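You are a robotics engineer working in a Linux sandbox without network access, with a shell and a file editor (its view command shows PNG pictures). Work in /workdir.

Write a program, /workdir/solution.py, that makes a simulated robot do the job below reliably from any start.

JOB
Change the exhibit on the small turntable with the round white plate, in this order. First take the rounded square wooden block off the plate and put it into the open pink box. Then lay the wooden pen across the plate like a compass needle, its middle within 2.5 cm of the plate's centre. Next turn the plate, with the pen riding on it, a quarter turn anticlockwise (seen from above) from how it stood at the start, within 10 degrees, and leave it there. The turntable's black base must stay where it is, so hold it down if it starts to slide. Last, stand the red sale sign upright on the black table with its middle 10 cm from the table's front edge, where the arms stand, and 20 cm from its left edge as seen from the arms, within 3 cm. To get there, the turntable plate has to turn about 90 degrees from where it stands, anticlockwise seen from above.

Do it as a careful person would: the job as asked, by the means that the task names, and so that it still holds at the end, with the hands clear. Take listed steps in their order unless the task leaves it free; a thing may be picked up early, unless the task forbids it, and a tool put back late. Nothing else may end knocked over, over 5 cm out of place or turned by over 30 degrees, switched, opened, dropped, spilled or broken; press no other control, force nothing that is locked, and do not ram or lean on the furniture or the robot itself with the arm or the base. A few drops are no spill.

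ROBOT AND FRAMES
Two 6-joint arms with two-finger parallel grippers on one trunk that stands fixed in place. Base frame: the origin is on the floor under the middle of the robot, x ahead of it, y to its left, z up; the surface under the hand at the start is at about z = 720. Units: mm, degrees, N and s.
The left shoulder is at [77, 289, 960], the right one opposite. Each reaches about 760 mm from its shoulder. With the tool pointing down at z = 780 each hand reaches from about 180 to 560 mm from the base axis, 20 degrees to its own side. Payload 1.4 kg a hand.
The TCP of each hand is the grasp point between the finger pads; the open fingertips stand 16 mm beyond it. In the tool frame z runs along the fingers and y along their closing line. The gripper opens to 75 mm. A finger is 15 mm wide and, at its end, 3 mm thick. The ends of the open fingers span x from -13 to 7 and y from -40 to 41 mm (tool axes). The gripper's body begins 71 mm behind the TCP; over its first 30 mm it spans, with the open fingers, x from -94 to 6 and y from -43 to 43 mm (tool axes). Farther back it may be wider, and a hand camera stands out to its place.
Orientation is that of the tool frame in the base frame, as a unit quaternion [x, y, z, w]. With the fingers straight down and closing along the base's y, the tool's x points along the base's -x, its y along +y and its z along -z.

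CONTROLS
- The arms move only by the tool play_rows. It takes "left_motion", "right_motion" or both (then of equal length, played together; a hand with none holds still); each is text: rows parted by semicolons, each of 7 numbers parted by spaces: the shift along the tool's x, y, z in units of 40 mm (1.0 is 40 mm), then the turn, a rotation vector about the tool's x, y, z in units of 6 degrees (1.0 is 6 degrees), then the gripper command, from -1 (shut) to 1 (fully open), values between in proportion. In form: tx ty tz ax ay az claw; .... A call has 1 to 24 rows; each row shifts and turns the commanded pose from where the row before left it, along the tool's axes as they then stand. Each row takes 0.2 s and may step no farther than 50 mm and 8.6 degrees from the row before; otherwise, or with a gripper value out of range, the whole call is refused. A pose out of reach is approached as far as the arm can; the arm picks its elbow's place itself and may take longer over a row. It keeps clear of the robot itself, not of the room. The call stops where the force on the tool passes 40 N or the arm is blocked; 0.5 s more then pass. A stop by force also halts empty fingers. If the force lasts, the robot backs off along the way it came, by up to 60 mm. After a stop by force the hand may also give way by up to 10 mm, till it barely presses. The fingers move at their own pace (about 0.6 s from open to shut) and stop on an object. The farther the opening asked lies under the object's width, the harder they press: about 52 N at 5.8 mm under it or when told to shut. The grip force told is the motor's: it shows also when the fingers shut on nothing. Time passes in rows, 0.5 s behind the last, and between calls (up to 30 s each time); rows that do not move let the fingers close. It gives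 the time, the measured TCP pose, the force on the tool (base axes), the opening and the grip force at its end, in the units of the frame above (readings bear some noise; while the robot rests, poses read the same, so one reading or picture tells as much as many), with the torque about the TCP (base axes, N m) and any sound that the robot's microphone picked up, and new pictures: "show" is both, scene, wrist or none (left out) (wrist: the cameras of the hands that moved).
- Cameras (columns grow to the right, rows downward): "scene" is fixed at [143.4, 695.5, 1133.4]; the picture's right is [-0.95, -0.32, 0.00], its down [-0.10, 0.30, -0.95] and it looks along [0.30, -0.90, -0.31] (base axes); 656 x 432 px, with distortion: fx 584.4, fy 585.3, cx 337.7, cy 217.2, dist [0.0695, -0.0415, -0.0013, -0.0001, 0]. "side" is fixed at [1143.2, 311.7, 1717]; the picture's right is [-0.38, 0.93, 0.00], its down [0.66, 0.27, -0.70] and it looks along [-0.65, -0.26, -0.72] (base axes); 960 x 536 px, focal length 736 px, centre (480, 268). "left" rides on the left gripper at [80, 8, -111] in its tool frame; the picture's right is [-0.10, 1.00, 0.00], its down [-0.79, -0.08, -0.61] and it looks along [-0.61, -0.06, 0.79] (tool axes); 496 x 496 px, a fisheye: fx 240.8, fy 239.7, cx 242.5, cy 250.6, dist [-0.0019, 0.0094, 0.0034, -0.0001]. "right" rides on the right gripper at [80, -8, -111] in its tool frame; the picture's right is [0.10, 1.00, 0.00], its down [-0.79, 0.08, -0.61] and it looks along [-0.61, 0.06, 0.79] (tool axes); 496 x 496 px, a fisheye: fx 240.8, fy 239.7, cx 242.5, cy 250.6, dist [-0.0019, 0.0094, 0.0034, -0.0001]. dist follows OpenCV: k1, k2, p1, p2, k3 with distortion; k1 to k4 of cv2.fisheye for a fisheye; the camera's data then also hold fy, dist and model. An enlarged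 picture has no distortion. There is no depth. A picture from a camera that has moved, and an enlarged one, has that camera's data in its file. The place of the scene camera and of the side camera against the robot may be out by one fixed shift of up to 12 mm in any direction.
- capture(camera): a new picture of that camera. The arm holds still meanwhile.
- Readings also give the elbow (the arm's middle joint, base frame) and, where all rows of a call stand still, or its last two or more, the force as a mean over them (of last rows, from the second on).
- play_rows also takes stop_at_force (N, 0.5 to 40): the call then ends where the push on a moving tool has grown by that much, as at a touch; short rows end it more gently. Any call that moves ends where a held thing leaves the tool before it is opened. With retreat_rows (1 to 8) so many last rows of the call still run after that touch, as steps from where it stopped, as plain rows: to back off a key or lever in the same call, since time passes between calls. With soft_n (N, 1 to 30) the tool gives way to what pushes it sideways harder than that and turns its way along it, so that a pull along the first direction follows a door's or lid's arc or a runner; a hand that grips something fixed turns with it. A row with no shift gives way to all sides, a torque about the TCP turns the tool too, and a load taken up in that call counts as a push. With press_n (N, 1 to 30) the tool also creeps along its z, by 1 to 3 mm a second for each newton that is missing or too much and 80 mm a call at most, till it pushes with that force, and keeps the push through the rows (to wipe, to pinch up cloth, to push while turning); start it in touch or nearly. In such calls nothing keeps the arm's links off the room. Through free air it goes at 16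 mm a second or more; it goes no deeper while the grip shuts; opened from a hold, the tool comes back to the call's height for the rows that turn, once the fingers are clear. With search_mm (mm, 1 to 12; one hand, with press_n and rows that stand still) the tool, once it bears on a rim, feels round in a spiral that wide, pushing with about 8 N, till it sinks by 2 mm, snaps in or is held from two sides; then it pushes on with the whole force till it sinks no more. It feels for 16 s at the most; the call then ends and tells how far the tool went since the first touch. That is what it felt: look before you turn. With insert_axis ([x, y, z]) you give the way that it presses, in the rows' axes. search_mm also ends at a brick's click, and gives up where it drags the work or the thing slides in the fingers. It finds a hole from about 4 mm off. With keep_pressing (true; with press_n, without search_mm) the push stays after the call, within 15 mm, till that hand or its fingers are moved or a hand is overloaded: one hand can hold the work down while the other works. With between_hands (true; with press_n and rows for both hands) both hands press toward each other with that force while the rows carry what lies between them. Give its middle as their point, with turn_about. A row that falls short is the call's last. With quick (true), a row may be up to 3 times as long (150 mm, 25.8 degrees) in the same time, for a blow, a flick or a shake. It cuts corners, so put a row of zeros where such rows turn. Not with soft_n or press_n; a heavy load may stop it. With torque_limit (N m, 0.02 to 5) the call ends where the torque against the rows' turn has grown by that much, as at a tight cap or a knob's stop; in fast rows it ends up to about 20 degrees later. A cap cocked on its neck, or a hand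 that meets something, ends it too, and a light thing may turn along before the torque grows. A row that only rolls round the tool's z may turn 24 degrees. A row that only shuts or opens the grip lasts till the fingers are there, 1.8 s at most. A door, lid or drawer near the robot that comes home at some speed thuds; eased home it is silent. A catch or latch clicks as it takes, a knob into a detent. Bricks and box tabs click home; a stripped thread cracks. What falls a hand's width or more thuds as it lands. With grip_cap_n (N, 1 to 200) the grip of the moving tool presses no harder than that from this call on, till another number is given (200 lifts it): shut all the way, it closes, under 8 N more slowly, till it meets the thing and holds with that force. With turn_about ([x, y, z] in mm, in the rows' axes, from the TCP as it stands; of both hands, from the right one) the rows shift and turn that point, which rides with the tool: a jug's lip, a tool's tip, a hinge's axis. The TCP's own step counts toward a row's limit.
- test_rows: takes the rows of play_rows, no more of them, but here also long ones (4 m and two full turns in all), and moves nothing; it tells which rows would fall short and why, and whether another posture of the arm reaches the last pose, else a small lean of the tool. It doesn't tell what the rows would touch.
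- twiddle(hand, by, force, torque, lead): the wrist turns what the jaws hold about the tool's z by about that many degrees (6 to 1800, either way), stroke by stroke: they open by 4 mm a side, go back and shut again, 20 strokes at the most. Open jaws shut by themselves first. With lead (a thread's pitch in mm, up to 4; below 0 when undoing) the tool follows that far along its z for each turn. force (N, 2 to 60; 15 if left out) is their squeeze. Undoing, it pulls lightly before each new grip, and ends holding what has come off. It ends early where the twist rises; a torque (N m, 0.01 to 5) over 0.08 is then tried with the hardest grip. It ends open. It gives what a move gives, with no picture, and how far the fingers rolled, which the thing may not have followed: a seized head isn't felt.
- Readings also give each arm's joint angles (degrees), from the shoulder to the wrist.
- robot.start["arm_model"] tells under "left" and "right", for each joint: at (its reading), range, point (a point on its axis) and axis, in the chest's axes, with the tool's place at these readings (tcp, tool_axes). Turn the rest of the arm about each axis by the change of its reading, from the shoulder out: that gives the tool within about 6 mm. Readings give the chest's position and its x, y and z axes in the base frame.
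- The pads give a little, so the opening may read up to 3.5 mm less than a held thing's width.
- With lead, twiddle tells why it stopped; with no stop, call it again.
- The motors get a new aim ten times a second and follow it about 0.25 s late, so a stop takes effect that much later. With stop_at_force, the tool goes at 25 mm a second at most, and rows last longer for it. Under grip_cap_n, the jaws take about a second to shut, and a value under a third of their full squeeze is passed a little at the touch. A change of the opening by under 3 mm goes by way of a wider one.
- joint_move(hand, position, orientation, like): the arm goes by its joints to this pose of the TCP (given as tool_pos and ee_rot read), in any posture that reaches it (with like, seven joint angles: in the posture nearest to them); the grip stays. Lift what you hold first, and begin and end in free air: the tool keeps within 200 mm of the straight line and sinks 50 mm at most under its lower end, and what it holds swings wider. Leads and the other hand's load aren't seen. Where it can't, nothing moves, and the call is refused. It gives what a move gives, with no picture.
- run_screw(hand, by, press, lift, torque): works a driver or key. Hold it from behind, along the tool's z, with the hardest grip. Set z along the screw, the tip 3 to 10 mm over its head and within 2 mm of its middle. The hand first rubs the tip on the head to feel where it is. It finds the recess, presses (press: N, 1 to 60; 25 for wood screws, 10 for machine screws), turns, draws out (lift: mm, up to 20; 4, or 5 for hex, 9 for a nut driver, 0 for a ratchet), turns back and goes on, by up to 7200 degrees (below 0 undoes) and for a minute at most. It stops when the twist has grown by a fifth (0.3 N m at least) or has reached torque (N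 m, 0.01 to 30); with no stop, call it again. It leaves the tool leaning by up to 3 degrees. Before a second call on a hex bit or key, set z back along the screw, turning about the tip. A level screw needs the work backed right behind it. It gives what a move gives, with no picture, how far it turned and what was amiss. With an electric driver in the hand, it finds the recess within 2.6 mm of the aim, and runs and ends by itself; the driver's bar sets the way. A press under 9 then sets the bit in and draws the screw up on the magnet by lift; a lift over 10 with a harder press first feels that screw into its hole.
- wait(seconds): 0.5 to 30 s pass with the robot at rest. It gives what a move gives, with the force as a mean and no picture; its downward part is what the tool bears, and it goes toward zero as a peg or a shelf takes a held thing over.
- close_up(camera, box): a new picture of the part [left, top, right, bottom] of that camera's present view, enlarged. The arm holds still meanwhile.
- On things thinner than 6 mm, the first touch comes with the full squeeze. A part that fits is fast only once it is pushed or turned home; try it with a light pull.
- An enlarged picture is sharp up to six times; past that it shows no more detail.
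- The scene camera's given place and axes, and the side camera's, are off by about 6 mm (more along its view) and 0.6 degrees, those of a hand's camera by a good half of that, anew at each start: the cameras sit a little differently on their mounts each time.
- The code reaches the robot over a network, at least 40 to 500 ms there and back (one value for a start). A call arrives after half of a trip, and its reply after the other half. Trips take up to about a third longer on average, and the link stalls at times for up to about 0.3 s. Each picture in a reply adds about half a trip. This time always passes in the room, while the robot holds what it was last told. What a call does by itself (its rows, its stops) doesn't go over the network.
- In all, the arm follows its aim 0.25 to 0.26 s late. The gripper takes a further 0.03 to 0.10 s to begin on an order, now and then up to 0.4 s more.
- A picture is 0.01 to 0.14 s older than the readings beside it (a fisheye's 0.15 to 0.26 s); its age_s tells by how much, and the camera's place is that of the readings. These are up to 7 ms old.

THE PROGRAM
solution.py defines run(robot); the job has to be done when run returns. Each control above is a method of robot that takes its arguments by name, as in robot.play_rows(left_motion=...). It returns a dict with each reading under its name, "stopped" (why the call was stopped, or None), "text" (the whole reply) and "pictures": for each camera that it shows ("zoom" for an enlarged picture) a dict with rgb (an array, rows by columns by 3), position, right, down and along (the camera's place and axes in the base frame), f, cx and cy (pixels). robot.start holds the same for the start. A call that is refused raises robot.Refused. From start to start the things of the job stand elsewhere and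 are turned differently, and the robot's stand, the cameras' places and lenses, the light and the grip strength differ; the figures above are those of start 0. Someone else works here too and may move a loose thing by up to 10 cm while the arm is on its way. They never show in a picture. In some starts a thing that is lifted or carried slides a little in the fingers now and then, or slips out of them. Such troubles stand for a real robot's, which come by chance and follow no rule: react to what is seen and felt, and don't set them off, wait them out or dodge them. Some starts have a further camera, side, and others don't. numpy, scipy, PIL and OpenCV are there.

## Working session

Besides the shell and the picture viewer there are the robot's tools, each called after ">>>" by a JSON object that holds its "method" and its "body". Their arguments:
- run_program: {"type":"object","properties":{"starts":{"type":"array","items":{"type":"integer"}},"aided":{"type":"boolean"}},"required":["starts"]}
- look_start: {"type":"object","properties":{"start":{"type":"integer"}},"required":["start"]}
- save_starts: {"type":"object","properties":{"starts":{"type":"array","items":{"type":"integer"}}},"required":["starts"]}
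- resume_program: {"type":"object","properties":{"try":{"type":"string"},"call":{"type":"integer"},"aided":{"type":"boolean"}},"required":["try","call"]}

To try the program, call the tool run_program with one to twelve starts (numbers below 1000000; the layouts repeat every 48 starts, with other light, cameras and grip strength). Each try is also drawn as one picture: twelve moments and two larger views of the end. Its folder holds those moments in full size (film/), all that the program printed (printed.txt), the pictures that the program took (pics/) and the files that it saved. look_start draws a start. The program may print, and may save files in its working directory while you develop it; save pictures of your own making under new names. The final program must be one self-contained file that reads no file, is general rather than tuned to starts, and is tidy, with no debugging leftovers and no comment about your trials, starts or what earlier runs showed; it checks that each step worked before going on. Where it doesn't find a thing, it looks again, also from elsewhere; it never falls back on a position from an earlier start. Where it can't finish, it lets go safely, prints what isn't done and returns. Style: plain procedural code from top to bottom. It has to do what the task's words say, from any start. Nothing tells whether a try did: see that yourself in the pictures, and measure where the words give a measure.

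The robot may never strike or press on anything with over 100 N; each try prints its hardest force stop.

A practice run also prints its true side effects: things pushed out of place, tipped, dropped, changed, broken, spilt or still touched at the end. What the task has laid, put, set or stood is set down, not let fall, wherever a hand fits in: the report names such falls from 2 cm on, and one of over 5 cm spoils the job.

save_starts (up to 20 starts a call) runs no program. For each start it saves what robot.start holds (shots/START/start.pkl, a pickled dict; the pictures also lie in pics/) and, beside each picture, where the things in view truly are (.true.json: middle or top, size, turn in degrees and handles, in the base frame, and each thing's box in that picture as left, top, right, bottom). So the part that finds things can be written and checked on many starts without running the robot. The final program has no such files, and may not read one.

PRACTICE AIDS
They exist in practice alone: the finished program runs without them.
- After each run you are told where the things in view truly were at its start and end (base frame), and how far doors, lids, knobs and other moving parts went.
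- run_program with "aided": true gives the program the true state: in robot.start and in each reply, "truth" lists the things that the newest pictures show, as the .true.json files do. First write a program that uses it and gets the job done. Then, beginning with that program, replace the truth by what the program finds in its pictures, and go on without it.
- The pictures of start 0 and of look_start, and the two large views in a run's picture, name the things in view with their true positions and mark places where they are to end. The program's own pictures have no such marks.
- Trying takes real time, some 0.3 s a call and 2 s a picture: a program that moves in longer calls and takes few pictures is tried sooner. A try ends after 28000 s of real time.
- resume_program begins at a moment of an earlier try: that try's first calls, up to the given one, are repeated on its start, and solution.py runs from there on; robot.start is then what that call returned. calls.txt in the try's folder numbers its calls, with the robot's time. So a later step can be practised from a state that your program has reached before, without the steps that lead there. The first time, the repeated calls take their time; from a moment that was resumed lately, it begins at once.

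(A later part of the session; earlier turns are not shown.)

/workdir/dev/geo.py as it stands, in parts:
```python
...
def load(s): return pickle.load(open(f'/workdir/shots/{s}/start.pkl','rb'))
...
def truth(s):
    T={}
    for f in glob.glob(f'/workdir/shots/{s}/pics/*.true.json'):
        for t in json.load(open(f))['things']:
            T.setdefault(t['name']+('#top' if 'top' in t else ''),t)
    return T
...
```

```bash
cd /workdir; cat src/b_see.py; cat dev/t_see.py
```

```text
# ---------------------------------------------------------------- pictures

def finger_points(gap, side):
    """The corners of a finger in the tool frame."""
    inner = gap / 2
    return np.array([(6, inner, 16), (-8, inner + 3, 16), (6, inner + 25, -55), (6, inner, -55),
                     (-50, inner + 10, -27), (-94, inner, -45), (-94, inner + 15, -58)]) * [1, side, 1]


def new_view(picture, tool, gap, level):
    """A picture of a hand's camera.  level is the hand's true height, roll and pitch less those that it reads."""
    camera = np.eye(4)
    camera[:3] = np.array([picture[key] for key in ("right", "down", "along", "position")], float).T
    red, green, blue = np.moveaxis(cv2.GaussianBlur(picture["rgb"].astype(np.float32), (0, 0), 0.7), 2, 0)
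    lowest, highest = np.minimum(np.minimum(red, green), blue), np.maximum(np.maximum(red, green), blue)
    colours = {
        "pale": np.maximum(2 * lowest - highest, 0) / 150,
        "wood": np.clip(np.minimum((red - blue) / 2, 1.5 * (green - blue) + 8), 0, np.maximum(3 * (red - green) + 20, 0)) / 25,
        "red": np.maximum(red - 1.4 * green - 0.2 * blue, 0) / 60,
        "pink": np.minimum(red - green, 3 * (blue - green) + 20) / 30,
        "table": np.clip(0.5 - (green - red - 4) / (green + red + 20) * 12, 0, 1),
        "grey": green / 100,
    }
    view = SimpleNamespace(picture=picture, tool=tool, mount=inverse(tool) @ camera, colours=colours,
                           level=np.array(level, float), doubt=np.diag([5.0, 3.0, 3.0]) ** 2)
    view.free = np.zeros(red.shape, np.uint8)
    view.free[3:-3, 3:-3] = 1
    if picture.get("model") == "fisheye":
        rows, columns = np.indices(red.shape)
        view.free[np.hypot(columns - picture["cx"], rows - picture["cy"]) > 1.05 * picture["f"]] = 0
    hand = [finger_points(gap, 1), finger_points(gap, -1), lattice((6, -94), (-70, 70), (-58, -100))]
    for corners in hand:
        spots = pixels(view, inverse(view.mount), lattice_hull(corners))
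        hull = cv2.convexHull(np.clip(spots, -5000, 5000).astype(np.int32))
        cv2.fillConvexPoly(view.free, hull, 0)
        cv2.polylines(view.free, [hull], True, 0, int(picture["f"] / 16))
    return view


def lattice_hull(corners):
    return np.vstack([corners, ((corners[:, None] + corners) / 2).reshape(-1, 3)])


def true_tool(view, level=None):
    height, roll, pitch = view.level if level is None else level
    return nudged(view.tool, np.array([0, 0, height, roll, pitch, 0]))


def to_camera(view, level=None):
    return inverse(true_tool(view, level) @ view.mount)


def pixels(view, seen_as, points):
    """Where points lie in the picture; seen_as takes them into the camera's frame."""
    picture = view.picture
    x, y, z = np.moveaxis(carried(seen_as, points), -1, 0)
    if picture.get("model") == "fisheye":
        off_axis = np.hypot(x, y) + 1e-9
        angle = np.arctan2(off_axis, z)
        scale = angle * np.polyval(np.r_[picture["dist"][::-1], 1], np.minimum(angle, 1.5) ** 2) / off_axis
    else:
        scale = 1 / np.maximum(z, 1e-3)
    return np.stack([picture["f"] * x * scale + picture["cx"],
                     picture.get("fy", picture["f"]) * y * scale + picture["cy"]], axis=-1)


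def sampled(image, spots, order=1):
    return map_coordinates(image, [spots[..., 1], spots[..., 0]], order=order, mode="nearest")


def in_sight(view, spots):
    return sampled(view.free, spots, order=0) > 0


def outline(parts, eye):
    """Points round the outline of convex parts as seen from the eye, and the outline's direction at each."""
    along = unit(parts[0].mean(axis=0) - eye)
    side = unit(np.cross(along, (0.31, 0.93, 0.17)))
    axes = np.array([side, np.cross(along, side)]).T

    def flat(points):
        return (1000 * (points - eye) @ axes / np.maximum((points - eye) @ along, 1)[:, None]).astype(np.float32)

    hulls = [part[cv2.convexHull(flat(part), returnPoints=False)[:, 0]] for part in parts]
    points, directions = [], []
    for hull in hulls:
        edges = np.roll(hull, -1, axis=0) - hull
        lengths = np.linalg.norm(edges, axis=1)
        ends = np.cumsum(lengths)
        marks = np.arange(1.5, ends[-1], max(3.0, ends[-1] / 150))
        edge = np.searchsorted(ends, marks)
        round_it = hull[edge] + edges[edge] * (1 - (ends[edge] - marks) / lengths[edge])[:, None]
        others = [flat(other) for other in hulls if other is not hull]
        bare = [all(cv2.pointPolygonTest(other, (float(u), float(v)), True) < -4 for other in others)
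                for u, v in flat(round_it)]
        points.append(round_it[bare])
        directions.append(unit(edges[edge])[bare])
    return np.vstack(points), np.vstack(directions)


def edges_near(view, thing, seen_as, reach):
    """For the outline's points that are in sight: the outward normal in the picture, the nearest place within reach
    where the thing's colour ends, and by how much it drops there."""
    points, directions = outline(thing.parts, inverse(seen_as)[:3, 3])
    spots = pixels(view, seen_as, points)
    tangents = unit(pixels(view, seen_as, points + directions) - spots)
    normals = np.c_[tangents[:, 1], -tangents[:, 0]]
    real = np.ones(len(points), bool) if thing is not TABLE else np.abs(points[:, :2]).min(axis=1) < 0.1
    usable = real & in_sight(view, spots)
    points, spots, normals = points[usable], spots[usable], normals[usable]
    steps = np.arange(-reach - 3, reach + 3.1, 0.5)
    profiles = sampled(view.colours[thing.colour], spots[:, None] + normals[:, None] * steps[:, None])
    drops = -8 * gaussian_filter1d(profiles, 1.5, axis=1, order=1)
    best = 6 + np.argmax((np.minimum(drops, 0.6 + 0.2 * drops) / (1 + (steps / reach) ** 2))[:, 6:-6], axis=1)
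    before, peak, after = (drops[np.arange(len(best)), best + i] for i in (-1, 0, 1))
    offsets = steps[best] + 0.25 * np.clip((before - after) / np.minimum(before - 2 * peak + after, -1e-6), -2, 2)
    return SimpleNamespace(points=points, normals=normals, offsets=offsets, spots=spots + normals * offsets[:, None],
                           drops=peak, share=usable.sum() / max(real.sum(), 1))


def fit(view, thing, pose, freedom, reaches=(14, 10, 7, 5, 3, 3)):
    """Fit a thing's outline to the picture, together with the hand's level.  freedom is how far the thing may be from
    the pose along and about its own axes."""
    prior = np.zeros((9, 9))
    prior[:6, :6] = np.diag(1 / (np.array(freedom, float) + 1e-3) ** 2)
    prior[6:, 6:] = np.linalg.inv(view.doubt)
    zoom = np.sqrt(view.picture["f"] / 240)

    def seen_as(change):
        return to_camera(view, view.level + change[6:]) @ pose @ twist(change[:6])

    change, firmness = np.zeros(9), prior
    for reach in np.round(np.array(reaches) * zoom):
        edges = edges_near(view, thing, seen_as(change), reach)
        clear = edges.drops > 0.2
        if clear.sum() < 8:
            break

        def misses(trial):
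            return ((pixels(view, seen_as(trial), edges.points) - edges.spots) * edges.normals).sum(axis=1)[clear]

        miss = misses(change)
        slopes = np.array([misses(change + 0.01 * axis) - miss for axis in np.eye(9)]).T / 0.01
        step = np.zeros(9)
        for tolerance in reach * np.array([1.0, 0.6, 0.4, 0.3]):
            weights = 1 / (1 + ((miss + slopes @ step) / tolerance) ** 2) ** 2 / (2.0 * zoom) ** 2
            firmness = slopes.T @ (slopes * weights[:, None]) + prior
            step = -np.linalg.solve(firmness, slopes.T @ (weights * miss) + prior @ change)
        change = change + step
    edges = edges_near(view, thing, seen_as(change), np.round(4 * zoom))
    matches = np.clip(edges.drops / 0.3, 0, 1) * np.exp(-(edges.offsets / (2 * zoom)) ** 2)
    quality = matches.sum() / max(len(matches), 20) * min(1, edges.share / 0.4) - 0.005 * change @ prior @ change
    if thing is BOX and len(matches):
        pink = sampled(view.colours["pink"], edges.spots[:, None] + edges.normals[:, None] * np.arange(5)[:, None])
        quality *= min(1, 2 * np.mean(pink.max(axis=1) > 0.5))
    return SimpleNamespace(pose=pose @ twist(change[:6]), level=view.level + change[6:], quality=quality,
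                           doubt=np.linalg.inv(firmness)[6:, 6:], share=edges.share)


def likely_poses(view, thing, heights, count=3):
    """The upright poses on a coarse grid where the picture looks most like the thing."""
    image = np.clip(view.colours[thing.colour], 0, 1)
    seen_as = to_camera(view)
    xs, ys = np.arange(120.0, 880, 7), np.arange(-640.0, 640, 7)
    places = np.stack(np.meshgrid(xs, ys, [0.0], indexing="ij"), axis=-1)[:, :, 0]
    places[..., 2] = heights(places)
    if thing in (BLOCK, PEN, SIGN, BOX):
        spots = pixels(view, seen_as, places + thing.inside.mean(axis=0))
        coloured = (sampled(image, spots) > 0.4) & in_sight(view, spots)
        places = places[cv2.dilate(coloured.astype(np.uint8), np.ones((9, 9), np.uint8)) > 0]
    places = places.reshape(-1, 3)
    yaws = np.arange(0, min(thing.symmetry, 180), 10) if thing.symmetry else np.arange(-9, 10, 3)
    scores = np.zeros((len(places), len(yaws)))
    for column, yaw in enumerate(yaws):
        for points, sign in ((thing.inside, 1), (thing.outside, -1)):
            spots = pixels(view, seen_as, places[:, None] + carried(frame(yaw=yaw), points))
            free = in_sight(view, spots)
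            unseen = 0.25 * (~free).sum(axis=1)
            scores[:, column] += sign * ((sampled(image, spots, 0) * free).sum(axis=1) + 0.5 * unseen) / (free.sum(axis=1) + unseen)
    poses = []
    while len(poses) < count and len(places) and scores.max() > 0.25:
        row, column = np.unravel_index(np.argmax(scores), scores.shape)
        poses.append(frame(places[row], yaws[column]))
        scores[np.linalg.norm(places - places[row], axis=1) < 30] = 0
    return poses
import sys,time; sys.path.insert(0,'/workdir/dev')
import geo, pickle
exec(open('/workdir/src/a_head.py').read()+open('/workdir/src/b_see.py').read())
np.set_printoptions(precision=1,suppress=True,linewidth=200)
def tool_of(r,h):
    T=np.eye(4); T[:3,:3]=Rotation.from_quat(r[h+'_ee_rot']).as_matrix(); T[:3,3]=r[h+'_tool_pos']; return T
def paint(im,view,thing,f,col=(0,255,0)):
    s=to_camera(view,f.level)@f.pose; P,_=outline(thing.parts,inverse(s)[:3,3])
    for u in pixels(view,s,P): cv2.circle(im,tuple(int(round(float(a))) for a in np.clip(u,-9,2000)),0,col,-1)
if __name__=='__main__':
  for s in map(int,sys.argv[1:]):
    d=geo.load(s); T=geo.truth(s); pc=np.array(T['show turntable top#top']['top'])
    for h in('left','right'):
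        t0=time.time()
        v=new_view(d['pictures'][h],tool_of(d,h),75,[0,0,0]); out=[]
        tru={'plate':(pc,0),'table':(pc+[-220,420,0],0),'box':(T['gift box']['centre'],T['gift box']['yaw']),'pen':(T['wooden pen']['centre'],0),'block':(T['wooden soap bar']['centre'],90)}
        for th,z in((PLATE,762),(TABLE,720),(BOX,720),(PEN,720),(BLOCK,762)):
            if (th is TABLE or th is PEN) and h=='right' or th is BOX and h=='left': continue
            C=likely_poses(v,th,lambda p:z)
            if th is PEN: C=C+[c@frame(yaw=180) for c in C]
            F=[fit(v,th,c,[20,20,0,0,0,0 if th is PLATE else 12]) for c in C]
            if not F: out.append(th.name+' none'); continue
            F.sort(key=lambda f:-f.quality); f=F[0]
            other=[g.quality for g in F if apart(g.pose,f.pose)>25 or (th is PEN and abs(wrapped(yaw_of(g.pose)-yaw_of(f.pose)))>90)]
            if f.quality>th.enough: v.level,v.doubt=f.level,f.doubt
            e=f.pose[:2,3]-tru[th.name][0][:2]
            out.append('%s q%.2f/%.2f s%.1f e%4.0f%4.0f y%3.0f'%(th.name,f.quality,max(other+[0]),f.share,*e,wrapped(yaw_of(f.pose)-tru[th.name][1],{'block':90,'box':180}.get(th.name,360))))
        print(s,h[0],' | '.join(out),v.level,'%.1fs'%(time.time()-t0))
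```

```bash
cd /workdir; cat dev/kin.py; cat dev/lib1.py; cat dev/geo.py
```

```text
import numpy as np
from scipy.spatial.transform import Rotation as Rot
DOWN=np.diag([-1.,1.,-1.])
def Rz(a): return Rot.from_euler('z',a,degrees=True).as_matrix()
def Ry(a): return Rot.from_euler('y',a,degrees=True).as_matrix()
def Rx(a): return Rot.from_euler('x',a,degrees=True).as_matrix()
def ori(yaw,pitch=0,roll=0): return Rz(yaw)@Rx(roll)@Ry(-pitch)@DOWN
LIM=np.array([[-148,173],[-88,118],[2,175],[-88,88],[2,178],[-118,118.]])
def ik(h,p,R):
    s=1 if h=='left' else -1
    base=np.array([60,300*s,960.])
    W=p-166.4*R[:,2]-44*R[:,0]
    d=W-base; az=np.arctan2(d[1],d[0]); u=np.array([np.cos(az),np.sin(az),0]); m=np.array([-u[1],u[0],0])
    z=R[:,2]; lat=np.arcsin(np.clip(z@m,-1,1)); l=z-m*(z@m); l/=np.linalg.norm(l)+1e-9
    J4=W-74*l; r=(J4-base)@u-20; hh=J4[2]-960; D=np.hypot(r,hh)
    slack=516.2-D
    c=np.clip((D*D-264**2-252.2**2)/(2*264*252.2),-1,1); e=np.arccos(c)
    q2=np.arctan2(r,hh)-np.arctan2(252.2*np.sin(e),264+252.2*np.cos(e))
    q3=np.degrees(e)+13.8; q2=np.degrees(q2)
    q4=(np.degrees(np.arctan2(l@u,l[2]))%360)-q2-q3
    a5=np.cross(l,m)
    a5=-a5 if False else a5
    q6=np.degrees(np.arctan2(R[:,1]@a5,-R[:,0]@a5))
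    q=np.array([-s*np.degrees(az),q2,q3,q4,90+s*np.degrees(lat),-s*q6])
    margin=np.min(np.minimum(q-LIM[:,0],LIM[:,1]-q))
    return q,slack,margin,W,J4
if __name__=='__main__':
    import pickle
    np.set_printoptions(precision=1,suppress=True)
    for s in (0,24):
        d=pickle.load(open(f'/workdir/shots/{s}/start.pkl','rb'))
        for h in('left','right'):
            print(ik(h,np.array(d[h+'_tool_pos']),Rot.from_quat(d[h+'_ee_rot']).as_matrix())[:3],d[h+'_joint angles'])
import numpy as np
from scipy.spatial.transform import Rotation as Rot
DOWN=np.diag([-1.,1.,-1.])
def Rz(a): return Rot.from_euler('z',a,degrees=True).as_matrix()
def Ry(a): return Rot.from_euler('y',a,degrees=True).as_matrix()
def Rx(a): return Rot.from_euler('x',a,degrees=True).as_matrix()
def ori(yaw,pitch=0,roll=0): return Rz(yaw)@Rx(roll)@Ry(-pitch)@DOWN
LIM=np.array([[-148,173],[-88,118],[2,175],[-88,88],[2,178],[-118,118.]])
def ik(h,p,R):
    s=1 if h=='left' else -1
    base=np.array([60,300*s,960.])
    W=p-166.4*R[:,2]-44*R[:,0]
    d=W-base; az=np.arctan2(d[1],d[0]); u=np.array([np.cos(az),np.sin(az),0]); m=np.array([-u[1],u[0],0])
    z=R[:,2]; lat=np.arcsin(np.clip(z@m,-1,1)); l=z-m*(z@m); l/=np.linalg.norm(l)+1e-9
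    J4=W-74*l; r=(J4-base)@u-20; hh=J4[2]-960; D=np.hypot(r,hh)
    slack=516.2-D
    c=np.clip((D*D-264**2-252.2**2)/(2*264*252.2),-1,1); e=np.arccos(c)
    q2=np.arctan2(r,hh)-np.arctan2(252.2*np.sin(e),264+252.2*np.cos(e))
    q3=np.degrees(e)+13.8; q2=np.degrees(q2)
    q4=(np.degrees(np.arctan2(l@u,l[2]))%360)-q2-q3
    a5=np.cross(l,m)
    a5=-a5 if False else a5
    q6=np.degrees(np.arctan2(R[:,1]@a5,-R[:,0]@a5))
    q=np.array([-s*np.degrees(az),q2,q3,q4,90+s*np.degrees(lat),-s*q6])
    margin=np.min(np.minimum(q-LIM[:,0],LIM[:,1]-q))
    return q,slack,margin,W,J4
np.set_printoptions(precision=1,suppress=True,linewidth=200)
S={'grip':{'left':1,'right':1}}
def pose(h): r=S['r']; return np.array(r[h+'_tool_pos'],float),Rot.from_quat(r[h+'_ee_rot']).as_matrix()
def play(robot,h,way,grips=None,**kw):
    p0,R0=pose(h); rs=[]
    for i,(p,R) in enumerate(way):
        if grips is not None: S['grip'][h]=grips[i]
        rs.append(list(R0.T@(p-p0)/40)+list(Rot.from_matrix(R0.T@R).as_rotvec(degrees=True)/6)+[S['grip'][h]]); p0,R0=p,R
    for i in range(0,len(rs),24):
        S['r']=getattr(robot,'play_rows')(**{h+'_motion':'; '.join(' '.join('%.4f'%v for v in r) for r in rs[i:i+24])},**kw)
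        if S['r']['stopped']: print('STOP',S['r']['stopped']); break
def move(robot,h,p,R,mm=30,fix=0,**kw):
    for k in range(1+fix):
        p0,R0=pose(h); rv=Rot.from_matrix(R0.T@R).as_rotvec()
        if k and np.linalg.norm(p-p0)<1.5: break
        n=max(1,int(np.ceil(max(np.linalg.norm(p-p0)/mm,np.degrees(np.linalg.norm(rv))/6))))
        play(robot,h,[(p0+(p-p0)*i/n,R0@Rot.from_rotvec(rv*i/n).as_matrix()) for i in range(1,n+1)],**kw)
    p0,R0=pose(h); r=S['r']
    print('  move',h,p,'err',p0-p,Rot.from_matrix(R0@R.T).as_rotvec(degrees=True),'F',r[h+'_wrist_force'],'gap',r[h+'_finger_gap'])
def grip(robot,h,g):
    S['grip'][h]=g; play(robot,h,[pose(h)]*2); print('  grip',S['r'][h+'_finger_gap'],S['r'][h+'_gripper_force'])
LOG=[]
def look(robot,h,tag):
    r=robot.capture(camera=h); S['r']={**S['r'],**r}
    LOG.append((tag,h,{k:v for k,v in S['r'].items() if k!='text'}))
    pickle.dump(LOG,open('log.pkl','wb'))
def tr(robot,name):
    r=robot.capture(camera='side'); 
    for t in r['truth']:
        if t['name']==name and 'centre' in t: S[name]=t
    return S[name]
def rep(robot,*names):
    r=robot.capture(camera='side')
    for t in r['truth']:
        if t['name'] in names and 'centre' in t: print('   TRUE',t['name'],t['centre'],t.get('yaw'),t.get('tilt'),t.get('now'))
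import pickle
def V(*a): return np.array(a,float)
import numpy as np, cv2, pickle, json, glob
from scipy.spatial.transform import Rotation as Rot
def axes(p): return np.array([p['right'],p['down'],p['along']],float).T
def project(p,P,R=None,c=None):
    R=axes(p) if R is None else R; c=np.array(p['position'],float) if c is None else c
    q=(np.atleast_2d(P)-c)@R
    fy=p.get('fy',p['f']); m=p.get('model')
    if m=='fisheye':
        r=np.hypot(q[:,0],q[:,1])+1e-9; th=np.arctan2(r,q[:,2]); k=p['dist']
        d=th*(1+k[0]*th**2+k[1]*th**4+k[2]*th**6+k[3]*th**8)
        x,y=q[:,0]*d/r,q[:,1]*d/r
    else:
        x,y=q[:,0]/q[:,2],q[:,1]/q[:,2]
        if 'dist' in p and p['dist'] is not None:
            k1,k2,p1,p2,k3=p['dist']; r2=np.minimum(x*x+y*y,1.0); g=1+k1*r2+k2*r2**2+k3*r2**3
            x,y=x*g+2*p1*x*y+p2*(r2+2*x*x),y*g+p1*(r2+2*y*y)+2*p2*x*y
    return np.c_[p['f']*x+p['cx'],fy*y+p['cy']]
def load(s): return pickle.load(open(f'/workdir/shots/{s}/start.pkl','rb'))
def loadpic(f):
    p=json.load(open(f[:-4]+'.json')); p['rgb']=cv2.imread(f)[:,:,::-1].copy(); return p
def truth(s):
    T={}
    for f in glob.glob(f'/workdir/shots/{s}/pics/*.true.json'):
        for t in json.load(open(f))['things']:
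            T.setdefault(t['name']+('#top' if 'top' in t else ''),t)
    return T
def draw(im,p,P,col,k=1,**kw):
    uv=project(p,P,**kw); uv=(uv+0.5)*k-0.5
    cv2.polylines(im,[np.round(uv*16).astype(np.int32)],False,col,1,cv2.LINE_AA,4)
def seg(a,b,n=30): return np.linspace(a,b,n)
def circ(c,r,n=60):
    a=np.linspace(0,2*np.pi,n); return np.c_[c[0]+r*np.cos(a),c[1]+r*np.sin(a),np.full(n,c[2])]
def rect(c,l,w,yaw,z):
    a=np.radians(yaw); u=np.array([np.cos(a),np.sin(a),0]); v=np.array([-u[1],u[0],0]); c=np.array([c[0],c[1],z])
    K=[c+u*l/2*i+v*w/2*j for i,j in((1,1),(1,-1),(-1,-1),(-1,1),(1,1))]
    return np.vstack([seg(K[i],K[i+1],10) for i in range(4)])
def ray(p,uv,R=None):
    R=axes(p) if R is None else R
    uv=np.atleast_2d(np.array(uv,float)); x=(uv[:,0]-p['cx'])/p['f']; y=(uv[:,1]-p['cy'])/p.get('fy',p['f'])
    if p.get('model')=='fisheye':
        d=np.hypot(x,y)+1e-12; th=d.copy(); k=p['dist']
        for _ in range(8): th=d/(1+k[0]*th**2+k[1]*th**4+k[2]*th**6+k[3]*th**8)
        q=np.c_[x/d*np.sin(th),y/d*np.sin(th),np.cos(th)]
    else:
        if 'dist' in p:
            k1,k2,p1,p2,k3=p['dist']; x0,y0=x.copy(),y.copy()
            for _ in range(8):
                r2=x*x+y*y; g=1+k1*r2+k2*r2**2+k3*r2**3
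                x,y=(x0-2*p1*x*y-p2*(r2+2*x*x))/g,(y0-p1*(r2+2*y*y)-2*p2*x*y)/g
        q=np.c_[x,y,np.ones_like(x)]
    return q@R.T
def hit(p,uv,axis,val,R=None,c=None):
    c=np.array(p['position'],float) if c is None else c
    d=ray(p,uv,R); return c+d*((val-c[axis])/d[:,axis])[:,None]
```

View /workdir/start0/pics/000_side.png

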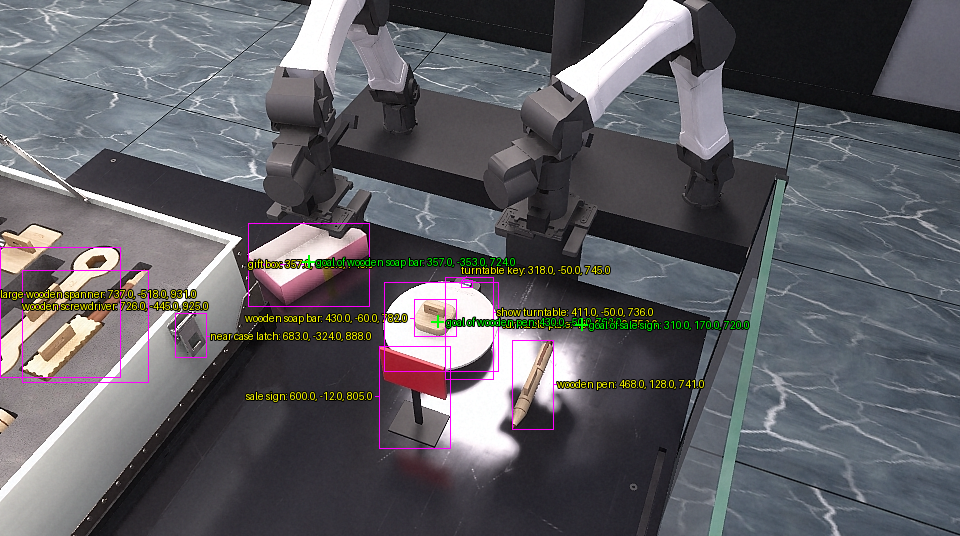

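```bash
cd /workdir; cat dev/exp2.py; cat dev/exp4.py; cat dev/tile.py; cat dev/summ.py; cat solution.py | tail -40
```

```text
def best(h,cands):
    sc=[]
    for p,R,c in cands:
        q,sl,mg,W,J4=ik(h,p,R); sc.append(min(sl,25)+min(mg,15)*2-c-(1000 if sl<3 or mg<2 else 0))
    i=int(np.argmax(sc)); print('  best',ik(h,*cands[i][:2])[:3]); return cands[i][:2]
def run(robot):
    S['r']=robot.start
    for t in robot.start['truth']:
        if 'centre' in t: S[t['name']]=t
    pl=V(*S['turntable plate']['centre']); up=V(0,0,1)
    move(robot,'left',V(330,200,920),ori(0,10)); look(robot,'left','survey')
    h='right'
    move(robot,h,V(350,-230,920),ori(0,10)); look(robot,h,'survey')
    b=tr(robot,'wooden soap bar'); g=V(*b['centre'][:2],800)
    R=ori(90,25)
    move(robot,h,g+up*60,R,fix=1); look(robot,h,'block hover')
    b=tr(robot,'wooden soap bar'); g=V(*b['centre'][:2],800)
    move(robot,h,g+up*25,R,fix=2); look(robot,h,'block low')
    move(robot,h,g,R,mm=10,fix=2); look(robot,h,'block at')
    grip(robot,h,-1); look(robot,h,'block shut'); rep(robot,'wooden soap bar','turntable plate')
    move(robot,h,g+up*35,R,mm=15); look(robot,h,'block lifted'); rep(robot,'wooden soap bar','turntable plate')
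    bx=tr(robot,'gift box'); q=V(*bx['centre'][:2],762)
    p,R=best(h,[(q,ori(y,25),abs(y)/10) for y in range(-60,91,15)])
    move(robot,h,q+up*73,R,fix=1); look(robot,h,'box hover'); rep(robot,'wooden soap bar','gift box')
    move(robot,h,q,R,mm=10,fix=1); look(robot,h,'box at'); rep(robot,'wooden soap bar','gift box')
    grip(robot,h,0); move(robot,h,q+up*100,R); grip(robot,h,1); look(robot,h,'box after'); rep(robot,'wooden soap bar','gift box')
    move(robot,h,V(330,-280,930),ori(0,10))
    h='left'
    b=tr(robot,'wooden pen'); g=V(*b['centre'][:2],761)+V(8,0,0)
    R=ori(0,25)
    move(robot,h,g+up*80,R,fix=1); look(robot,h,'pen hover')
    b=tr(robot,'wooden pen'); g=V(*b['centre'][:2],761)+V(8,0,0)
    move(robot,h,g+up*25,R,fix=2); look(robot,h,'pen low')
    move(robot,h,g,R,mm=10,fix=2); look(robot,h,'pen at')
    grip(robot,h,-1); look(robot,h,'pen shut'); rep(robot,'wooden pen')
    move(robot,h,g+up*70,R,mm=15); look(robot,h,'pen lifted'); rep(robot,'wooden pen')
    R=ori(-20,25); q=V(pl[0],pl[1],803)+Rz(-20)@V(8,0,0)
    move(robot,h,q+up*28,R,fix=1); look(robot,h,'plate hover'); rep(robot,'wooden pen')
    move(robot,h,q,R,mm=8,fix=1); look(robot,h,'plate at'); rep(robot,'wooden pen')
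    grip(robot,h,0.3); move(robot,h,q+up*70,R,mm=15); look(robot,h,'plate after'); rep(robot,'wooden pen','turntable plate','show turntable')
    grip(robot,h,-1)
    R=ori(-30,20); tip=R@V(6,0,16)
    arc=lambda a,z: V(pl[0],pl[1],z)+Rz(a)@V(70,0,0)-tip
    move(robot,h,arc(70,830),R); move(robot,h,arc(70,775),R,fix=2); look(robot,h,'turn hover')
    for z in range(772,750,-3):
        p0,R0=pose(h); play(robot,h,[(p0-3*up,R0)]*3); print(z,pose(h)[0]+tip,S['r'].get('left_mean force'))
    look(robot,h,'turn touch'); rep(robot,'wooden pen','turntable plate','show turntable')
    for a0 in (70,100,130):
        p0,R0=pose(h)
        play(robot,h,[(p0+arc(a,0)-arc(a0,0),R0) for a in np.arange(a0+5,a0+31,5)]); print(pose(h)[0]-arc(a0+30,762),S['r']['left_wrist_force']); rep(robot,'wooden pen','turntable plate','show turntable')
    look(robot,h,'turn end')
    move(robot,h,pose(h)[0]+up*100,R,mm=15); grip(robot,h,1); look(robot,h,'turn after'); rep(robot,'wooden pen','turntable plate','show turntable')
def ok(h,p,R,edge,pl,sl0=15):
    q,sl,mg,W,J4=ik(h,p,R); cam=p+R@V(90,0,-122)
    if sl<sl0 or mg<5: return False
    for P in (W,J4,cam):
        if P[1]>edge[1]-85 and P[0]>edge[0]+250: return False
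        if P[0]<200 and P[2]<980: return False
    if np.hypot(*(cam-pl)[:2])<130 and cam[2]<845: return False
    return True
def run(robot):
    S['r']=robot.start
    for t in robot.start['truth']:
        if 'centre' in t: S[t['name']]=t
    pl=V(*S['turntable plate']['centre']); up=V(0,0,1); edge=pl+V(-220,420,0); goal=V(edge[0]+100,edge[1]-200,0)
    move(robot,'right',V(300,-330,980),ori(0,10))
    h='left'
    move(robot,h,V(400,150,980),ori(0,30)); look(robot,h,'survey')
    for attempt in range(3):
        s=tr(robot,'sale sign'); c=V(*s['centre'][:2],858); C=[]
        for yaw in range(-100,101,5):
            psi=(yaw-s['yaw']+90)%180-90
            for pitch in range(0,85,5):
                R=ori(yaw,pitch); p=c-Rz(yaw)@V(10*np.sin(np.radians(pitch)),0,0)
                if ok(h,p,R,edge,pl) and ok(h,p+up*25,R,edge,pl,5): C.append((abs(psi)+pitch*0.3,yaw,pitch,psi))
        _,yaw,pitch,psi=min(C); print('plan',yaw,pitch,psi)
        R=ori(yaw,pitch); a=Rz(yaw)@V(1,0,0); n=R[:,1]; p=c-10*np.sin(np.radians(pitch))*a
        def at(ps): return p+n*25*np.sin(np.radians(ps))+a*50*(1-np.cos(np.radians(ps)))*0
        p0=at(psi)
        move(robot,h,p0-R[:,2]*70+up*70,R); move(robot,h,p0-R[:,2]*70+up*10,R,fix=1); look(robot,h,'sign hover')
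        s2=tr(robot,'sale sign')
        if np.linalg.norm(V(*s2['centre'])-s['centre'])<3: break
        print('MOVED',s['centre'],s2['centre'],s2['yaw'])
    move(robot,h,p0,R,mm=12,fix=2); look(robot,h,'sign at'); rep(robot,'sale sign')
    P0,R0=pose(h); N=12; g0=min(75,50*abs(np.sin(np.radians(psi)))+20)
    play(robot,h,[(P0+(p-p0)*i/N,R0) for i in range(1,N+1)],grips=[(g0+(6-g0)*i/N)/37.5-1 for i in range(1,N+1)])
    rep(robot,'sale sign'); grip(robot,h,-1); look(robot,h,'sign shut'); rep(robot,'sale sign')
    move(robot,h,p+up*22,R,mm=10,fix=1); look(robot,h,'sign lifted'); rep(robot,'sale sign')
    C=[]
    for y2 in range(-120,121,5):
        R2=ori(y2,pitch); p2=goal+up*858-Rz(y2)@V(10*np.sin(np.radians(pitch)),0,0)
        if ok(h,p2,R2,edge,pl): C.append((abs(y2-(yaw-psi)),y2))
    y2=min(C)[1]; print('final yaw',y2); R2=ori(y2,pitch); p2=goal+up*858-Rz(y2)@V(10*np.sin(np.radians(pitch)),0,0)
    mid=V(560,p2[1],880); ym=yaw*.7+y2*.3
    if p[1]<mid[1]-30: move(robot,h,mid,ori(ym,pitch),mm=20); rep(robot,'sale sign')
    move(robot,h,p2+up*22,R2,mm=20,fix=1); look(robot,h,'goal hover'); rep(robot,'sale sign')
    move(robot,h,p2-up*2,R2,mm=8,fix=1); rep(robot,'sale sign')
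    grip(robot,h,1); rep(robot,'sale sign'); move(robot,h,p2+up*70-R2[:,2]*20,R2,mm=20); look(robot,h,'goal after'); rep(robot,'sale sign'); print('goal',goal)
    move(robot,h,p2+up*130,R2); move(robot,h,goal+V(90,0,1000),ori(0,-5)); look(robot,h,'check')
import sys,pickle,cv2,numpy as np
L=pickle.load(open(sys.argv[1]+'/log.pkl','rb')); tags=sys.argv[2].split(','); ims=[]
for tag,h,r in L:
    if tag in tags:
        im=r['pictures'][h]['rgb'][:,:,::-1].copy(); cv2.putText(im,tag,(5,20),0,0.6,(0,255,255),1); ims.append(im[:400])
while len(ims)%4: ims.append(ims[0]*0)
cv2.imwrite('/workdir/dev/o.png',np.vstack([np.hstack(ims[i:i+4]) for i in range(0,len(ims),4)]))
import pickle, json, glob, numpy as np
def truth(s):
    T={}
    for f in glob.glob(f'/workdir/shots/{s}/pics/*.true.json'):
        for t in json.load(open(f))['things']:
            k=t['name']+('#top' if 'top' in t else '')
            T.setdefault(k,t)
    return T
if __name__=='__main__':
  names=set()
  for s in range(60):
    T=truth(s); names|=set(T)
    d=pickle.load(open(f'shots/{s}/start.pkl','rb'))
    def f(n):
        t=T.get(n)
        if not t: return '--'
        c=t.get('centre',t.get('top'))
        return '%4d %4d %3d y%4s'%(c[0],c[1],c[2],int(t['yaw']) if 'yaw' in t else '')
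    print('%2d'%s,'S' if 'side' in d['pictures'] else ' ','|blk',f('wooden soap bar'),'|box',f('gift box'),'|pen',f('wooden pen'),'|tt',f('show turntable top#top'),'|sign',f('sale sign'),'|tab',f('display table front strip#top'))
  print(names)
  for n in names:
    print(n,set(str(truth(s).get(n,{}).get('size')) for s in range(60)))
def grip(robot,h,g):
    S['grip'][h]=g; play(robot,h,[pose(h)]*2); print('  grip',S['r'][h+'_finger_gap'],S['r'][h+'_gripper_force'])
LOG=[]
def look(robot,h,tag):
    r=robot.capture(camera=h); S['r']={**S['r'],**r}
    LOG.append((tag,h,{k:v for k,v in S['r'].items() if k!='text'}))
    pickle.dump(LOG,open('log.pkl','wb'))
def tr(robot,name):
    r=robot.capture(camera='side'); 
    for t in r['truth']:
        if t['name']==name and 'centre' in t: S[name]=t
    return S[name]
def rep(robot,*names):
    r=robot.capture(camera='side')
    for t in r['truth']:
        if t['name'] in names and 'centre' in t: print('   TRUE',t['name'],t['centre'],t.get('yaw'),t.get('tilt'),t.get('now'))
import pickle
def V(*a): return np.array(a,float)
def run(robot):
    S['r']=robot.start; rng=np.random.default_rng(1); D=[]
    aim={h:pose(h) for h in('left','right')}
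    def go(h,p,R,mm=30):
        p0,R0=aim[h]; rv=Rot.from_matrix(R0.T@R).as_rotvec()
        n=max(1,int(np.ceil(max(np.linalg.norm(p-p0)/mm,np.degrees(np.linalg.norm(rv))/6))))
        rs=[]; Rk=R0
        for i in range(n):
            rs.append(list(Rk.T@(p-p0)/n/40)+list(np.degrees(rv)/n/6)+[1]); Rk=Rk@Rot.from_rotvec(rv/n).as_matrix()
        r=S['r']=robot.play_rows(**{h+'_motion':'; '.join(' '.join('%.4f'%v for v in r) for r in rs)})
        q0=ik(h,p0,R0)[0]; aim[h]=(p,R); qa=ik(h,p,R)[0]; qm=ik(h,*pose(h))[0]
        r2=robot.wait(seconds=0.5); S['r']=r2; qm2=ik(h,*pose(h))[0]
        D.append((h,q0,qa,qm,qm2,p,pose(h)[0],r2[h+'_wrist_force'],r['stopped']))
        if r['stopped']: print(r['stopped'])
    go('right',V(330,-300,980),ori(0,15))
    for h,centres in(('left',[(V(330,170,980),0,15),(V(480,50,980),-30,35),(V(660,100,980),-25,80)]),('right',[(V(330,-280,900),0,25),(V(400,-130,900),70,25)])):
        for c,y,pt in centres:
            go(h,c,ori(y,pt))
            for k in range(8):
                go(h,c+rng.uniform(-25,25,3),ori(y+rng.uniform(-6,6),pt+rng.uniform(-5,5),rng.uniform(-4,4)),mm=15)
        if h=='left': go(h,V(330,220,980),ori(0,15))
    pickle.dump(D,open('fr.pkl','wb'))
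```

```bash
cd /workdir; cat dev/fr.py; python - <<'E'
import sys; sys.path.insert(0,'dev')
import geo,numpy as np,pickle,glob
np.set_printoptions(precision=2,suppress=True,linewidth=200)
for s in range(48):
    T=geo.truth(s); pc=np.array(T['show turntable top#top']['top']); g=T['sale sign']; c=np.array(g['centre']); p=T['wooden pen']; b=T['gift box']; k=T['wooden soap bar']
    print(s,'pl',pc[:2].astype(int),'sign',c[:2].astype(int),int(g['yaw']),'dL %d dR %d'%(np.hypot(*(c[:2]-[60,300])),np.hypot(*(c[:2]-[60,-300]))),'pen',np.array(p['centre'][:2]).astype(int),int(p['yaw']),'box',np.array(b['centre'][:2]).astype(int),int(b['yaw']),'blk',int(k['yaw']))
rows=[]
for f in glob.glob('runs/008_*/fr.pkl'):
    for h,q0,qa,qm,qm2,p,pm,F,st in pickle.load(open(f,'rb')):
        rows.append((np.hypot(p[0]-60,abs(p[1])-300 if h=='right' else p[1]-300),qa-q0,qa-qm2))
for lo,hi in((0,345),(345,450),(450,560),(560,800)):
    R=[r for r in rows if lo<r[0]<=hi]; out=[]
    for j in range(6):
        a=[r[2][j] for r in R if r[1][j]>1.5]; b=[r[2][j] for r in R if r[1][j]<-1.5]
        out.append('%.2f(%+.2f)'%((np.mean(a)-np.mean(b))/2,(np.mean(a)+np.mean(b))/2))
    print(lo,hi,len(R),out)
E
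```

```text
import pickle,numpy as np,cv2
np.set_printoptions(precision=2,suppress=True,linewidth=200)
for s in (0,31,3):
    D=pickle.load(open(f'/workdir/runs/008_start{s}/fr.pkl','rb'))
    for h in('left','right'):
        d=[x for x in D if x[0]==h]
        dq=np.array([x[2]-x[1] for x in d]); lag=np.array([x[2]-x[3] for x in d]); lag2=np.array([x[2]-x[4] for x in d]); 
        o=[]
        for j in range(6):
            a=lag[dq[:,j]>1.5,j]; b=lag[dq[:,j]<-1.5,j]
            o.append('%5.2f(%.2f) %5.2f(%.2f)'%(np.median(a),a.std(),np.median(b),b.std()))
        print(s,h[0],' | '.join(o),'creep',np.abs(lag-lag2).mean(0))
D=pickle.load(open(f'/workdir/runs/008_start0/fr.pkl','rb'))
for x in D[1:28:2]: print(x[2][1:4],'dq',(x[2]-x[1])[:4],'lag',(x[2]-x[3]),x[6]-x[5])
0 pl [430 -50] sign [600 -12] -90 dL 623 dR 612 pen [468 128] 0 box [ 357 -353] 156 blk -90
1 pl [430 -50] sign [569 -31] -90 dL 607 dR 575 pen [434 246] 0 box [ 384 -394] -29 blk -90
2 pl [430   0] sign [606 -13] -90 dL 629 dR 616 pen [317 143] 0 box [ 304 -289] 44 blk -90
3 pl [ 430 -100] sign [672  37] -90 dL 666 dR 698 pen [321 122] 0 box [ 337 -400] -5 blk -90
4 pl [430   0] sign [651 -20] -90 dL 672 dR 653 pen [397 124] 0 box [ 289 -322] -33 blk -90
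5 pl [430 -50] sign [662  78] -90 dL 641 dR 710 pen [371 240] 0 box [ 345 -305] 115 blk -90
6 pl [430 -50] sign [529 103] -90 dL 508 dR 618 pen [330 190] 0 box [ 360 -344] 148 blk -90
7 pl [430 -50] sign [559 141] -90 dL 523 dR 665 pen [457 219] 0 box [ 288 -247] 169 blk -90
8 pl [480   0] sign [748 127] -90 dL 709 dR 809 pen [425 148] 0 box [ 431 -166] -178 blk -90
9 pl [430  50] sign [714 154] -90 dL 670 dR 796 pen [352 179] 0 box [ 303 -279] -140 blk -90
10 pl [430   0] sign [719  94] -90 dL 690 dR 767 pen [474 145] 0 box [ 363 -225] 159 blk -90
11 pl [430 -50] sign [670 161] -90 dL 625 dR 764 pen [486 221] 0 box [ 442 -230] -176 blk -90
12 pl [430 -50] sign [579  38] -90 dL 581 dR 619 pen [333 181] 0 box [ 313 -284] -88 blk -90
13 pl [ 430 -100] sign [603  53] -90 dL 596 dR 647 pen [349 183] 0 box [ 408 -314] 78 blk -90
14 pl [430 -50] sign [668 180] -90 dL 619 dR 774 pen [341 133] 0 box [ 413 -389] -103 blk -90
15 pl [430 -50] sign [704 -64] -90 dL 739 dR 685 pen [471 125] 0 box [ 348 -297] -134 blk -90
16 pl [430 -50] sign [651  28] -90 dL 650 dR 675 pen [487 151] 0 box [ 387 -414] 83 blk -90
17 pl [430 -50] sign [613 -75] -90 dL 668 dR 597 pen [494 130] 0 box [ 317 -342] -72 blk -90
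18 pl [ 430 -100] sign [638  51] -90 dL 629 dR 676 pen [483 169] 0 box [ 332 -276] -171 blk -90
19 pl [430   0] sign [569 215] -90 dL 516 dR 724 pen [412 140] 0 box [ 439 -303] -92 blk -90
20 pl [ 480 -100] sign [592 112] -90 dL 564 dR 672 pen [402 202] 0 box [ 454 -396] -62 blk -90
21 pl [480   0] sign [753 179] -90 dL 703 dR 842 pen [516 245] 0 box [ 432 -315] 83 blk -90
22 pl [ 430 -100] sign [ 642 -142] -90 dL 730 dR 603 pen [403 183] 0 box [ 293 -330] -59 blk -90
23 pl [480 -50] sign [643 128] -90 dL 607 dR 723 pen [491 106] 0 box [ 421 -379] 34 blk -90
24 pl [480 -50] sign [714 182] -90 dL 664 dR 812 pen [501 107] 0 box [ 469 -330] -95 blk -90
25 pl [ 480 -100] sign [646 127] -90 dL 611 dR 725 pen [428  61] 0 box [ 422 -349] 12 blk -90
26 pl [ 430 -100] sign [641 -66] -90 dL 686 dR 626 pen [316 102] 0 box [ 333 -340] 159 blk -90
27 pl [ 430 -100] sign [596  77] -90 dL 580 dR 655 pen [335 159] 0 box [ 384 -413] 11 blk -90
28 pl [430 -50] sign [677  73] -90 dL 657 dR 720 pen [351 219] 0 box [ 377 -385] -157 blk -90
29 pl [430 -50] sign [541 104] -90 dL 519 dR 628 pen [335 176] 0 box [ 289 -309] 83 blk -90
30 pl [ 430 -100] sign [585 -17] -90 dL 613 dR 596 pen [371  40] 0 box [ 371 -366] -60 blk -90
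31 pl [430 -50] sign [718 -37] -90 dL 739 dR 708 pen [463 119] 0 box [ 327 -398] -111 blk -90
32 pl [430   0] sign [646 147] -90 dL 605 dR 737 pen [446 240] 0 box [ 394 -272] -80 blk -90
33 pl [430 -50] sign [595  18] -90 dL 604 dR 622 pen [313 208] 0 box [ 393 -312] 43 blk -90
34 pl [ 480 -100] sign [661 101] -90 dL 633 dR 722 pen [420  29] 0 box [ 425 -416] -5 blk -90
35 pl [430 -50] sign [674 -43] -90 dL 703 dR 665 pen [320 173] 0 box [ 386 -402] 98 blk -90
36 pl [ 430 -100] sign [654  21] -90 dL 656 dR 675 pen [376  36] 0 box [ 397 -451] 112 blk -90
37 pl [ 480 -100] sign [627  60] -90 dL 615 dR 671 pen [492 141] 0 box [ 425 -419] 0 blk -90
38 pl [430 -50] sign [559 187] -90 dL 511 dR 697 pen [458  76] 0 box [ 304 -391] 163 blk -90
39 pl [430   0] sign [659 113] -90 dL 627 dR 727 pen [329 235] 0 box [ 420 -356] 72 blk -90
40 pl [ 430 -100] sign [694 -14] -90 dL 707 dR 695 pen [465  77] 0 box [ 422 -367] -70 blk -90
41 pl [480   0] sign [751 138] -90 dL 709 dR 818 pen [390 202] 0 box [ 402 -287] 71 blk -90
42 pl [430 -50] sign [729  70] -90 dL 707 dR 764 pen [315 175] 0 box [ 400 -289] 112 blk -90
43 pl [430 -50] sign [663 -64] -90 dL 704 dR 647 pen [464 152] 0 box [ 299 -295] -33 blk -90
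44 pl [480   0] sign [738 226] -90 dL 682 dR 858 pen [446 205] 0 box [ 526 -183] -6 blk -90
45 pl [430 -50] sign [612 -20] -90 dL 638 dR 618 pen [371 123] 0 box [ 379 -405] -124 blk -90
46 pl [430   0] sign [648 206] -90 dL 595 dR 775 pen [338 178] 0 box [ 382 -197] -16 blk -90
47 pl [ 430 -100] sign [608  77] -90 dL 591 dR 665 pen [412 215] 0 box [ 301 -372] 94 blk -90
0 345 60 ['0.17(+0.00)', '0.50(-0.07)', '0.53(-0.03)', '0.36(-0.09)', '0.32(+0.00)', '0.27(+0.01)']
345 450 27 ['0.21(-0.00)', '0.60(-0.09)', '0.37(+0.02)', '0.21(-0.06)', '0.37(-0.05)', '0.26(+0.04)']
450 560 27 ['0.18(+0.05)', '0.75(-0.11)', '0.41(-0.16)', '0.37(+0.04)', '0.29(+0.08)', '0.27(+0.05)']
560 800 27 ['0.18(+0.05)', '0.92(-0.12)', '0.44(-0.17)', '0.46(-0.25)', '0.40(+0.05)', '0.33(+0.05)']
```

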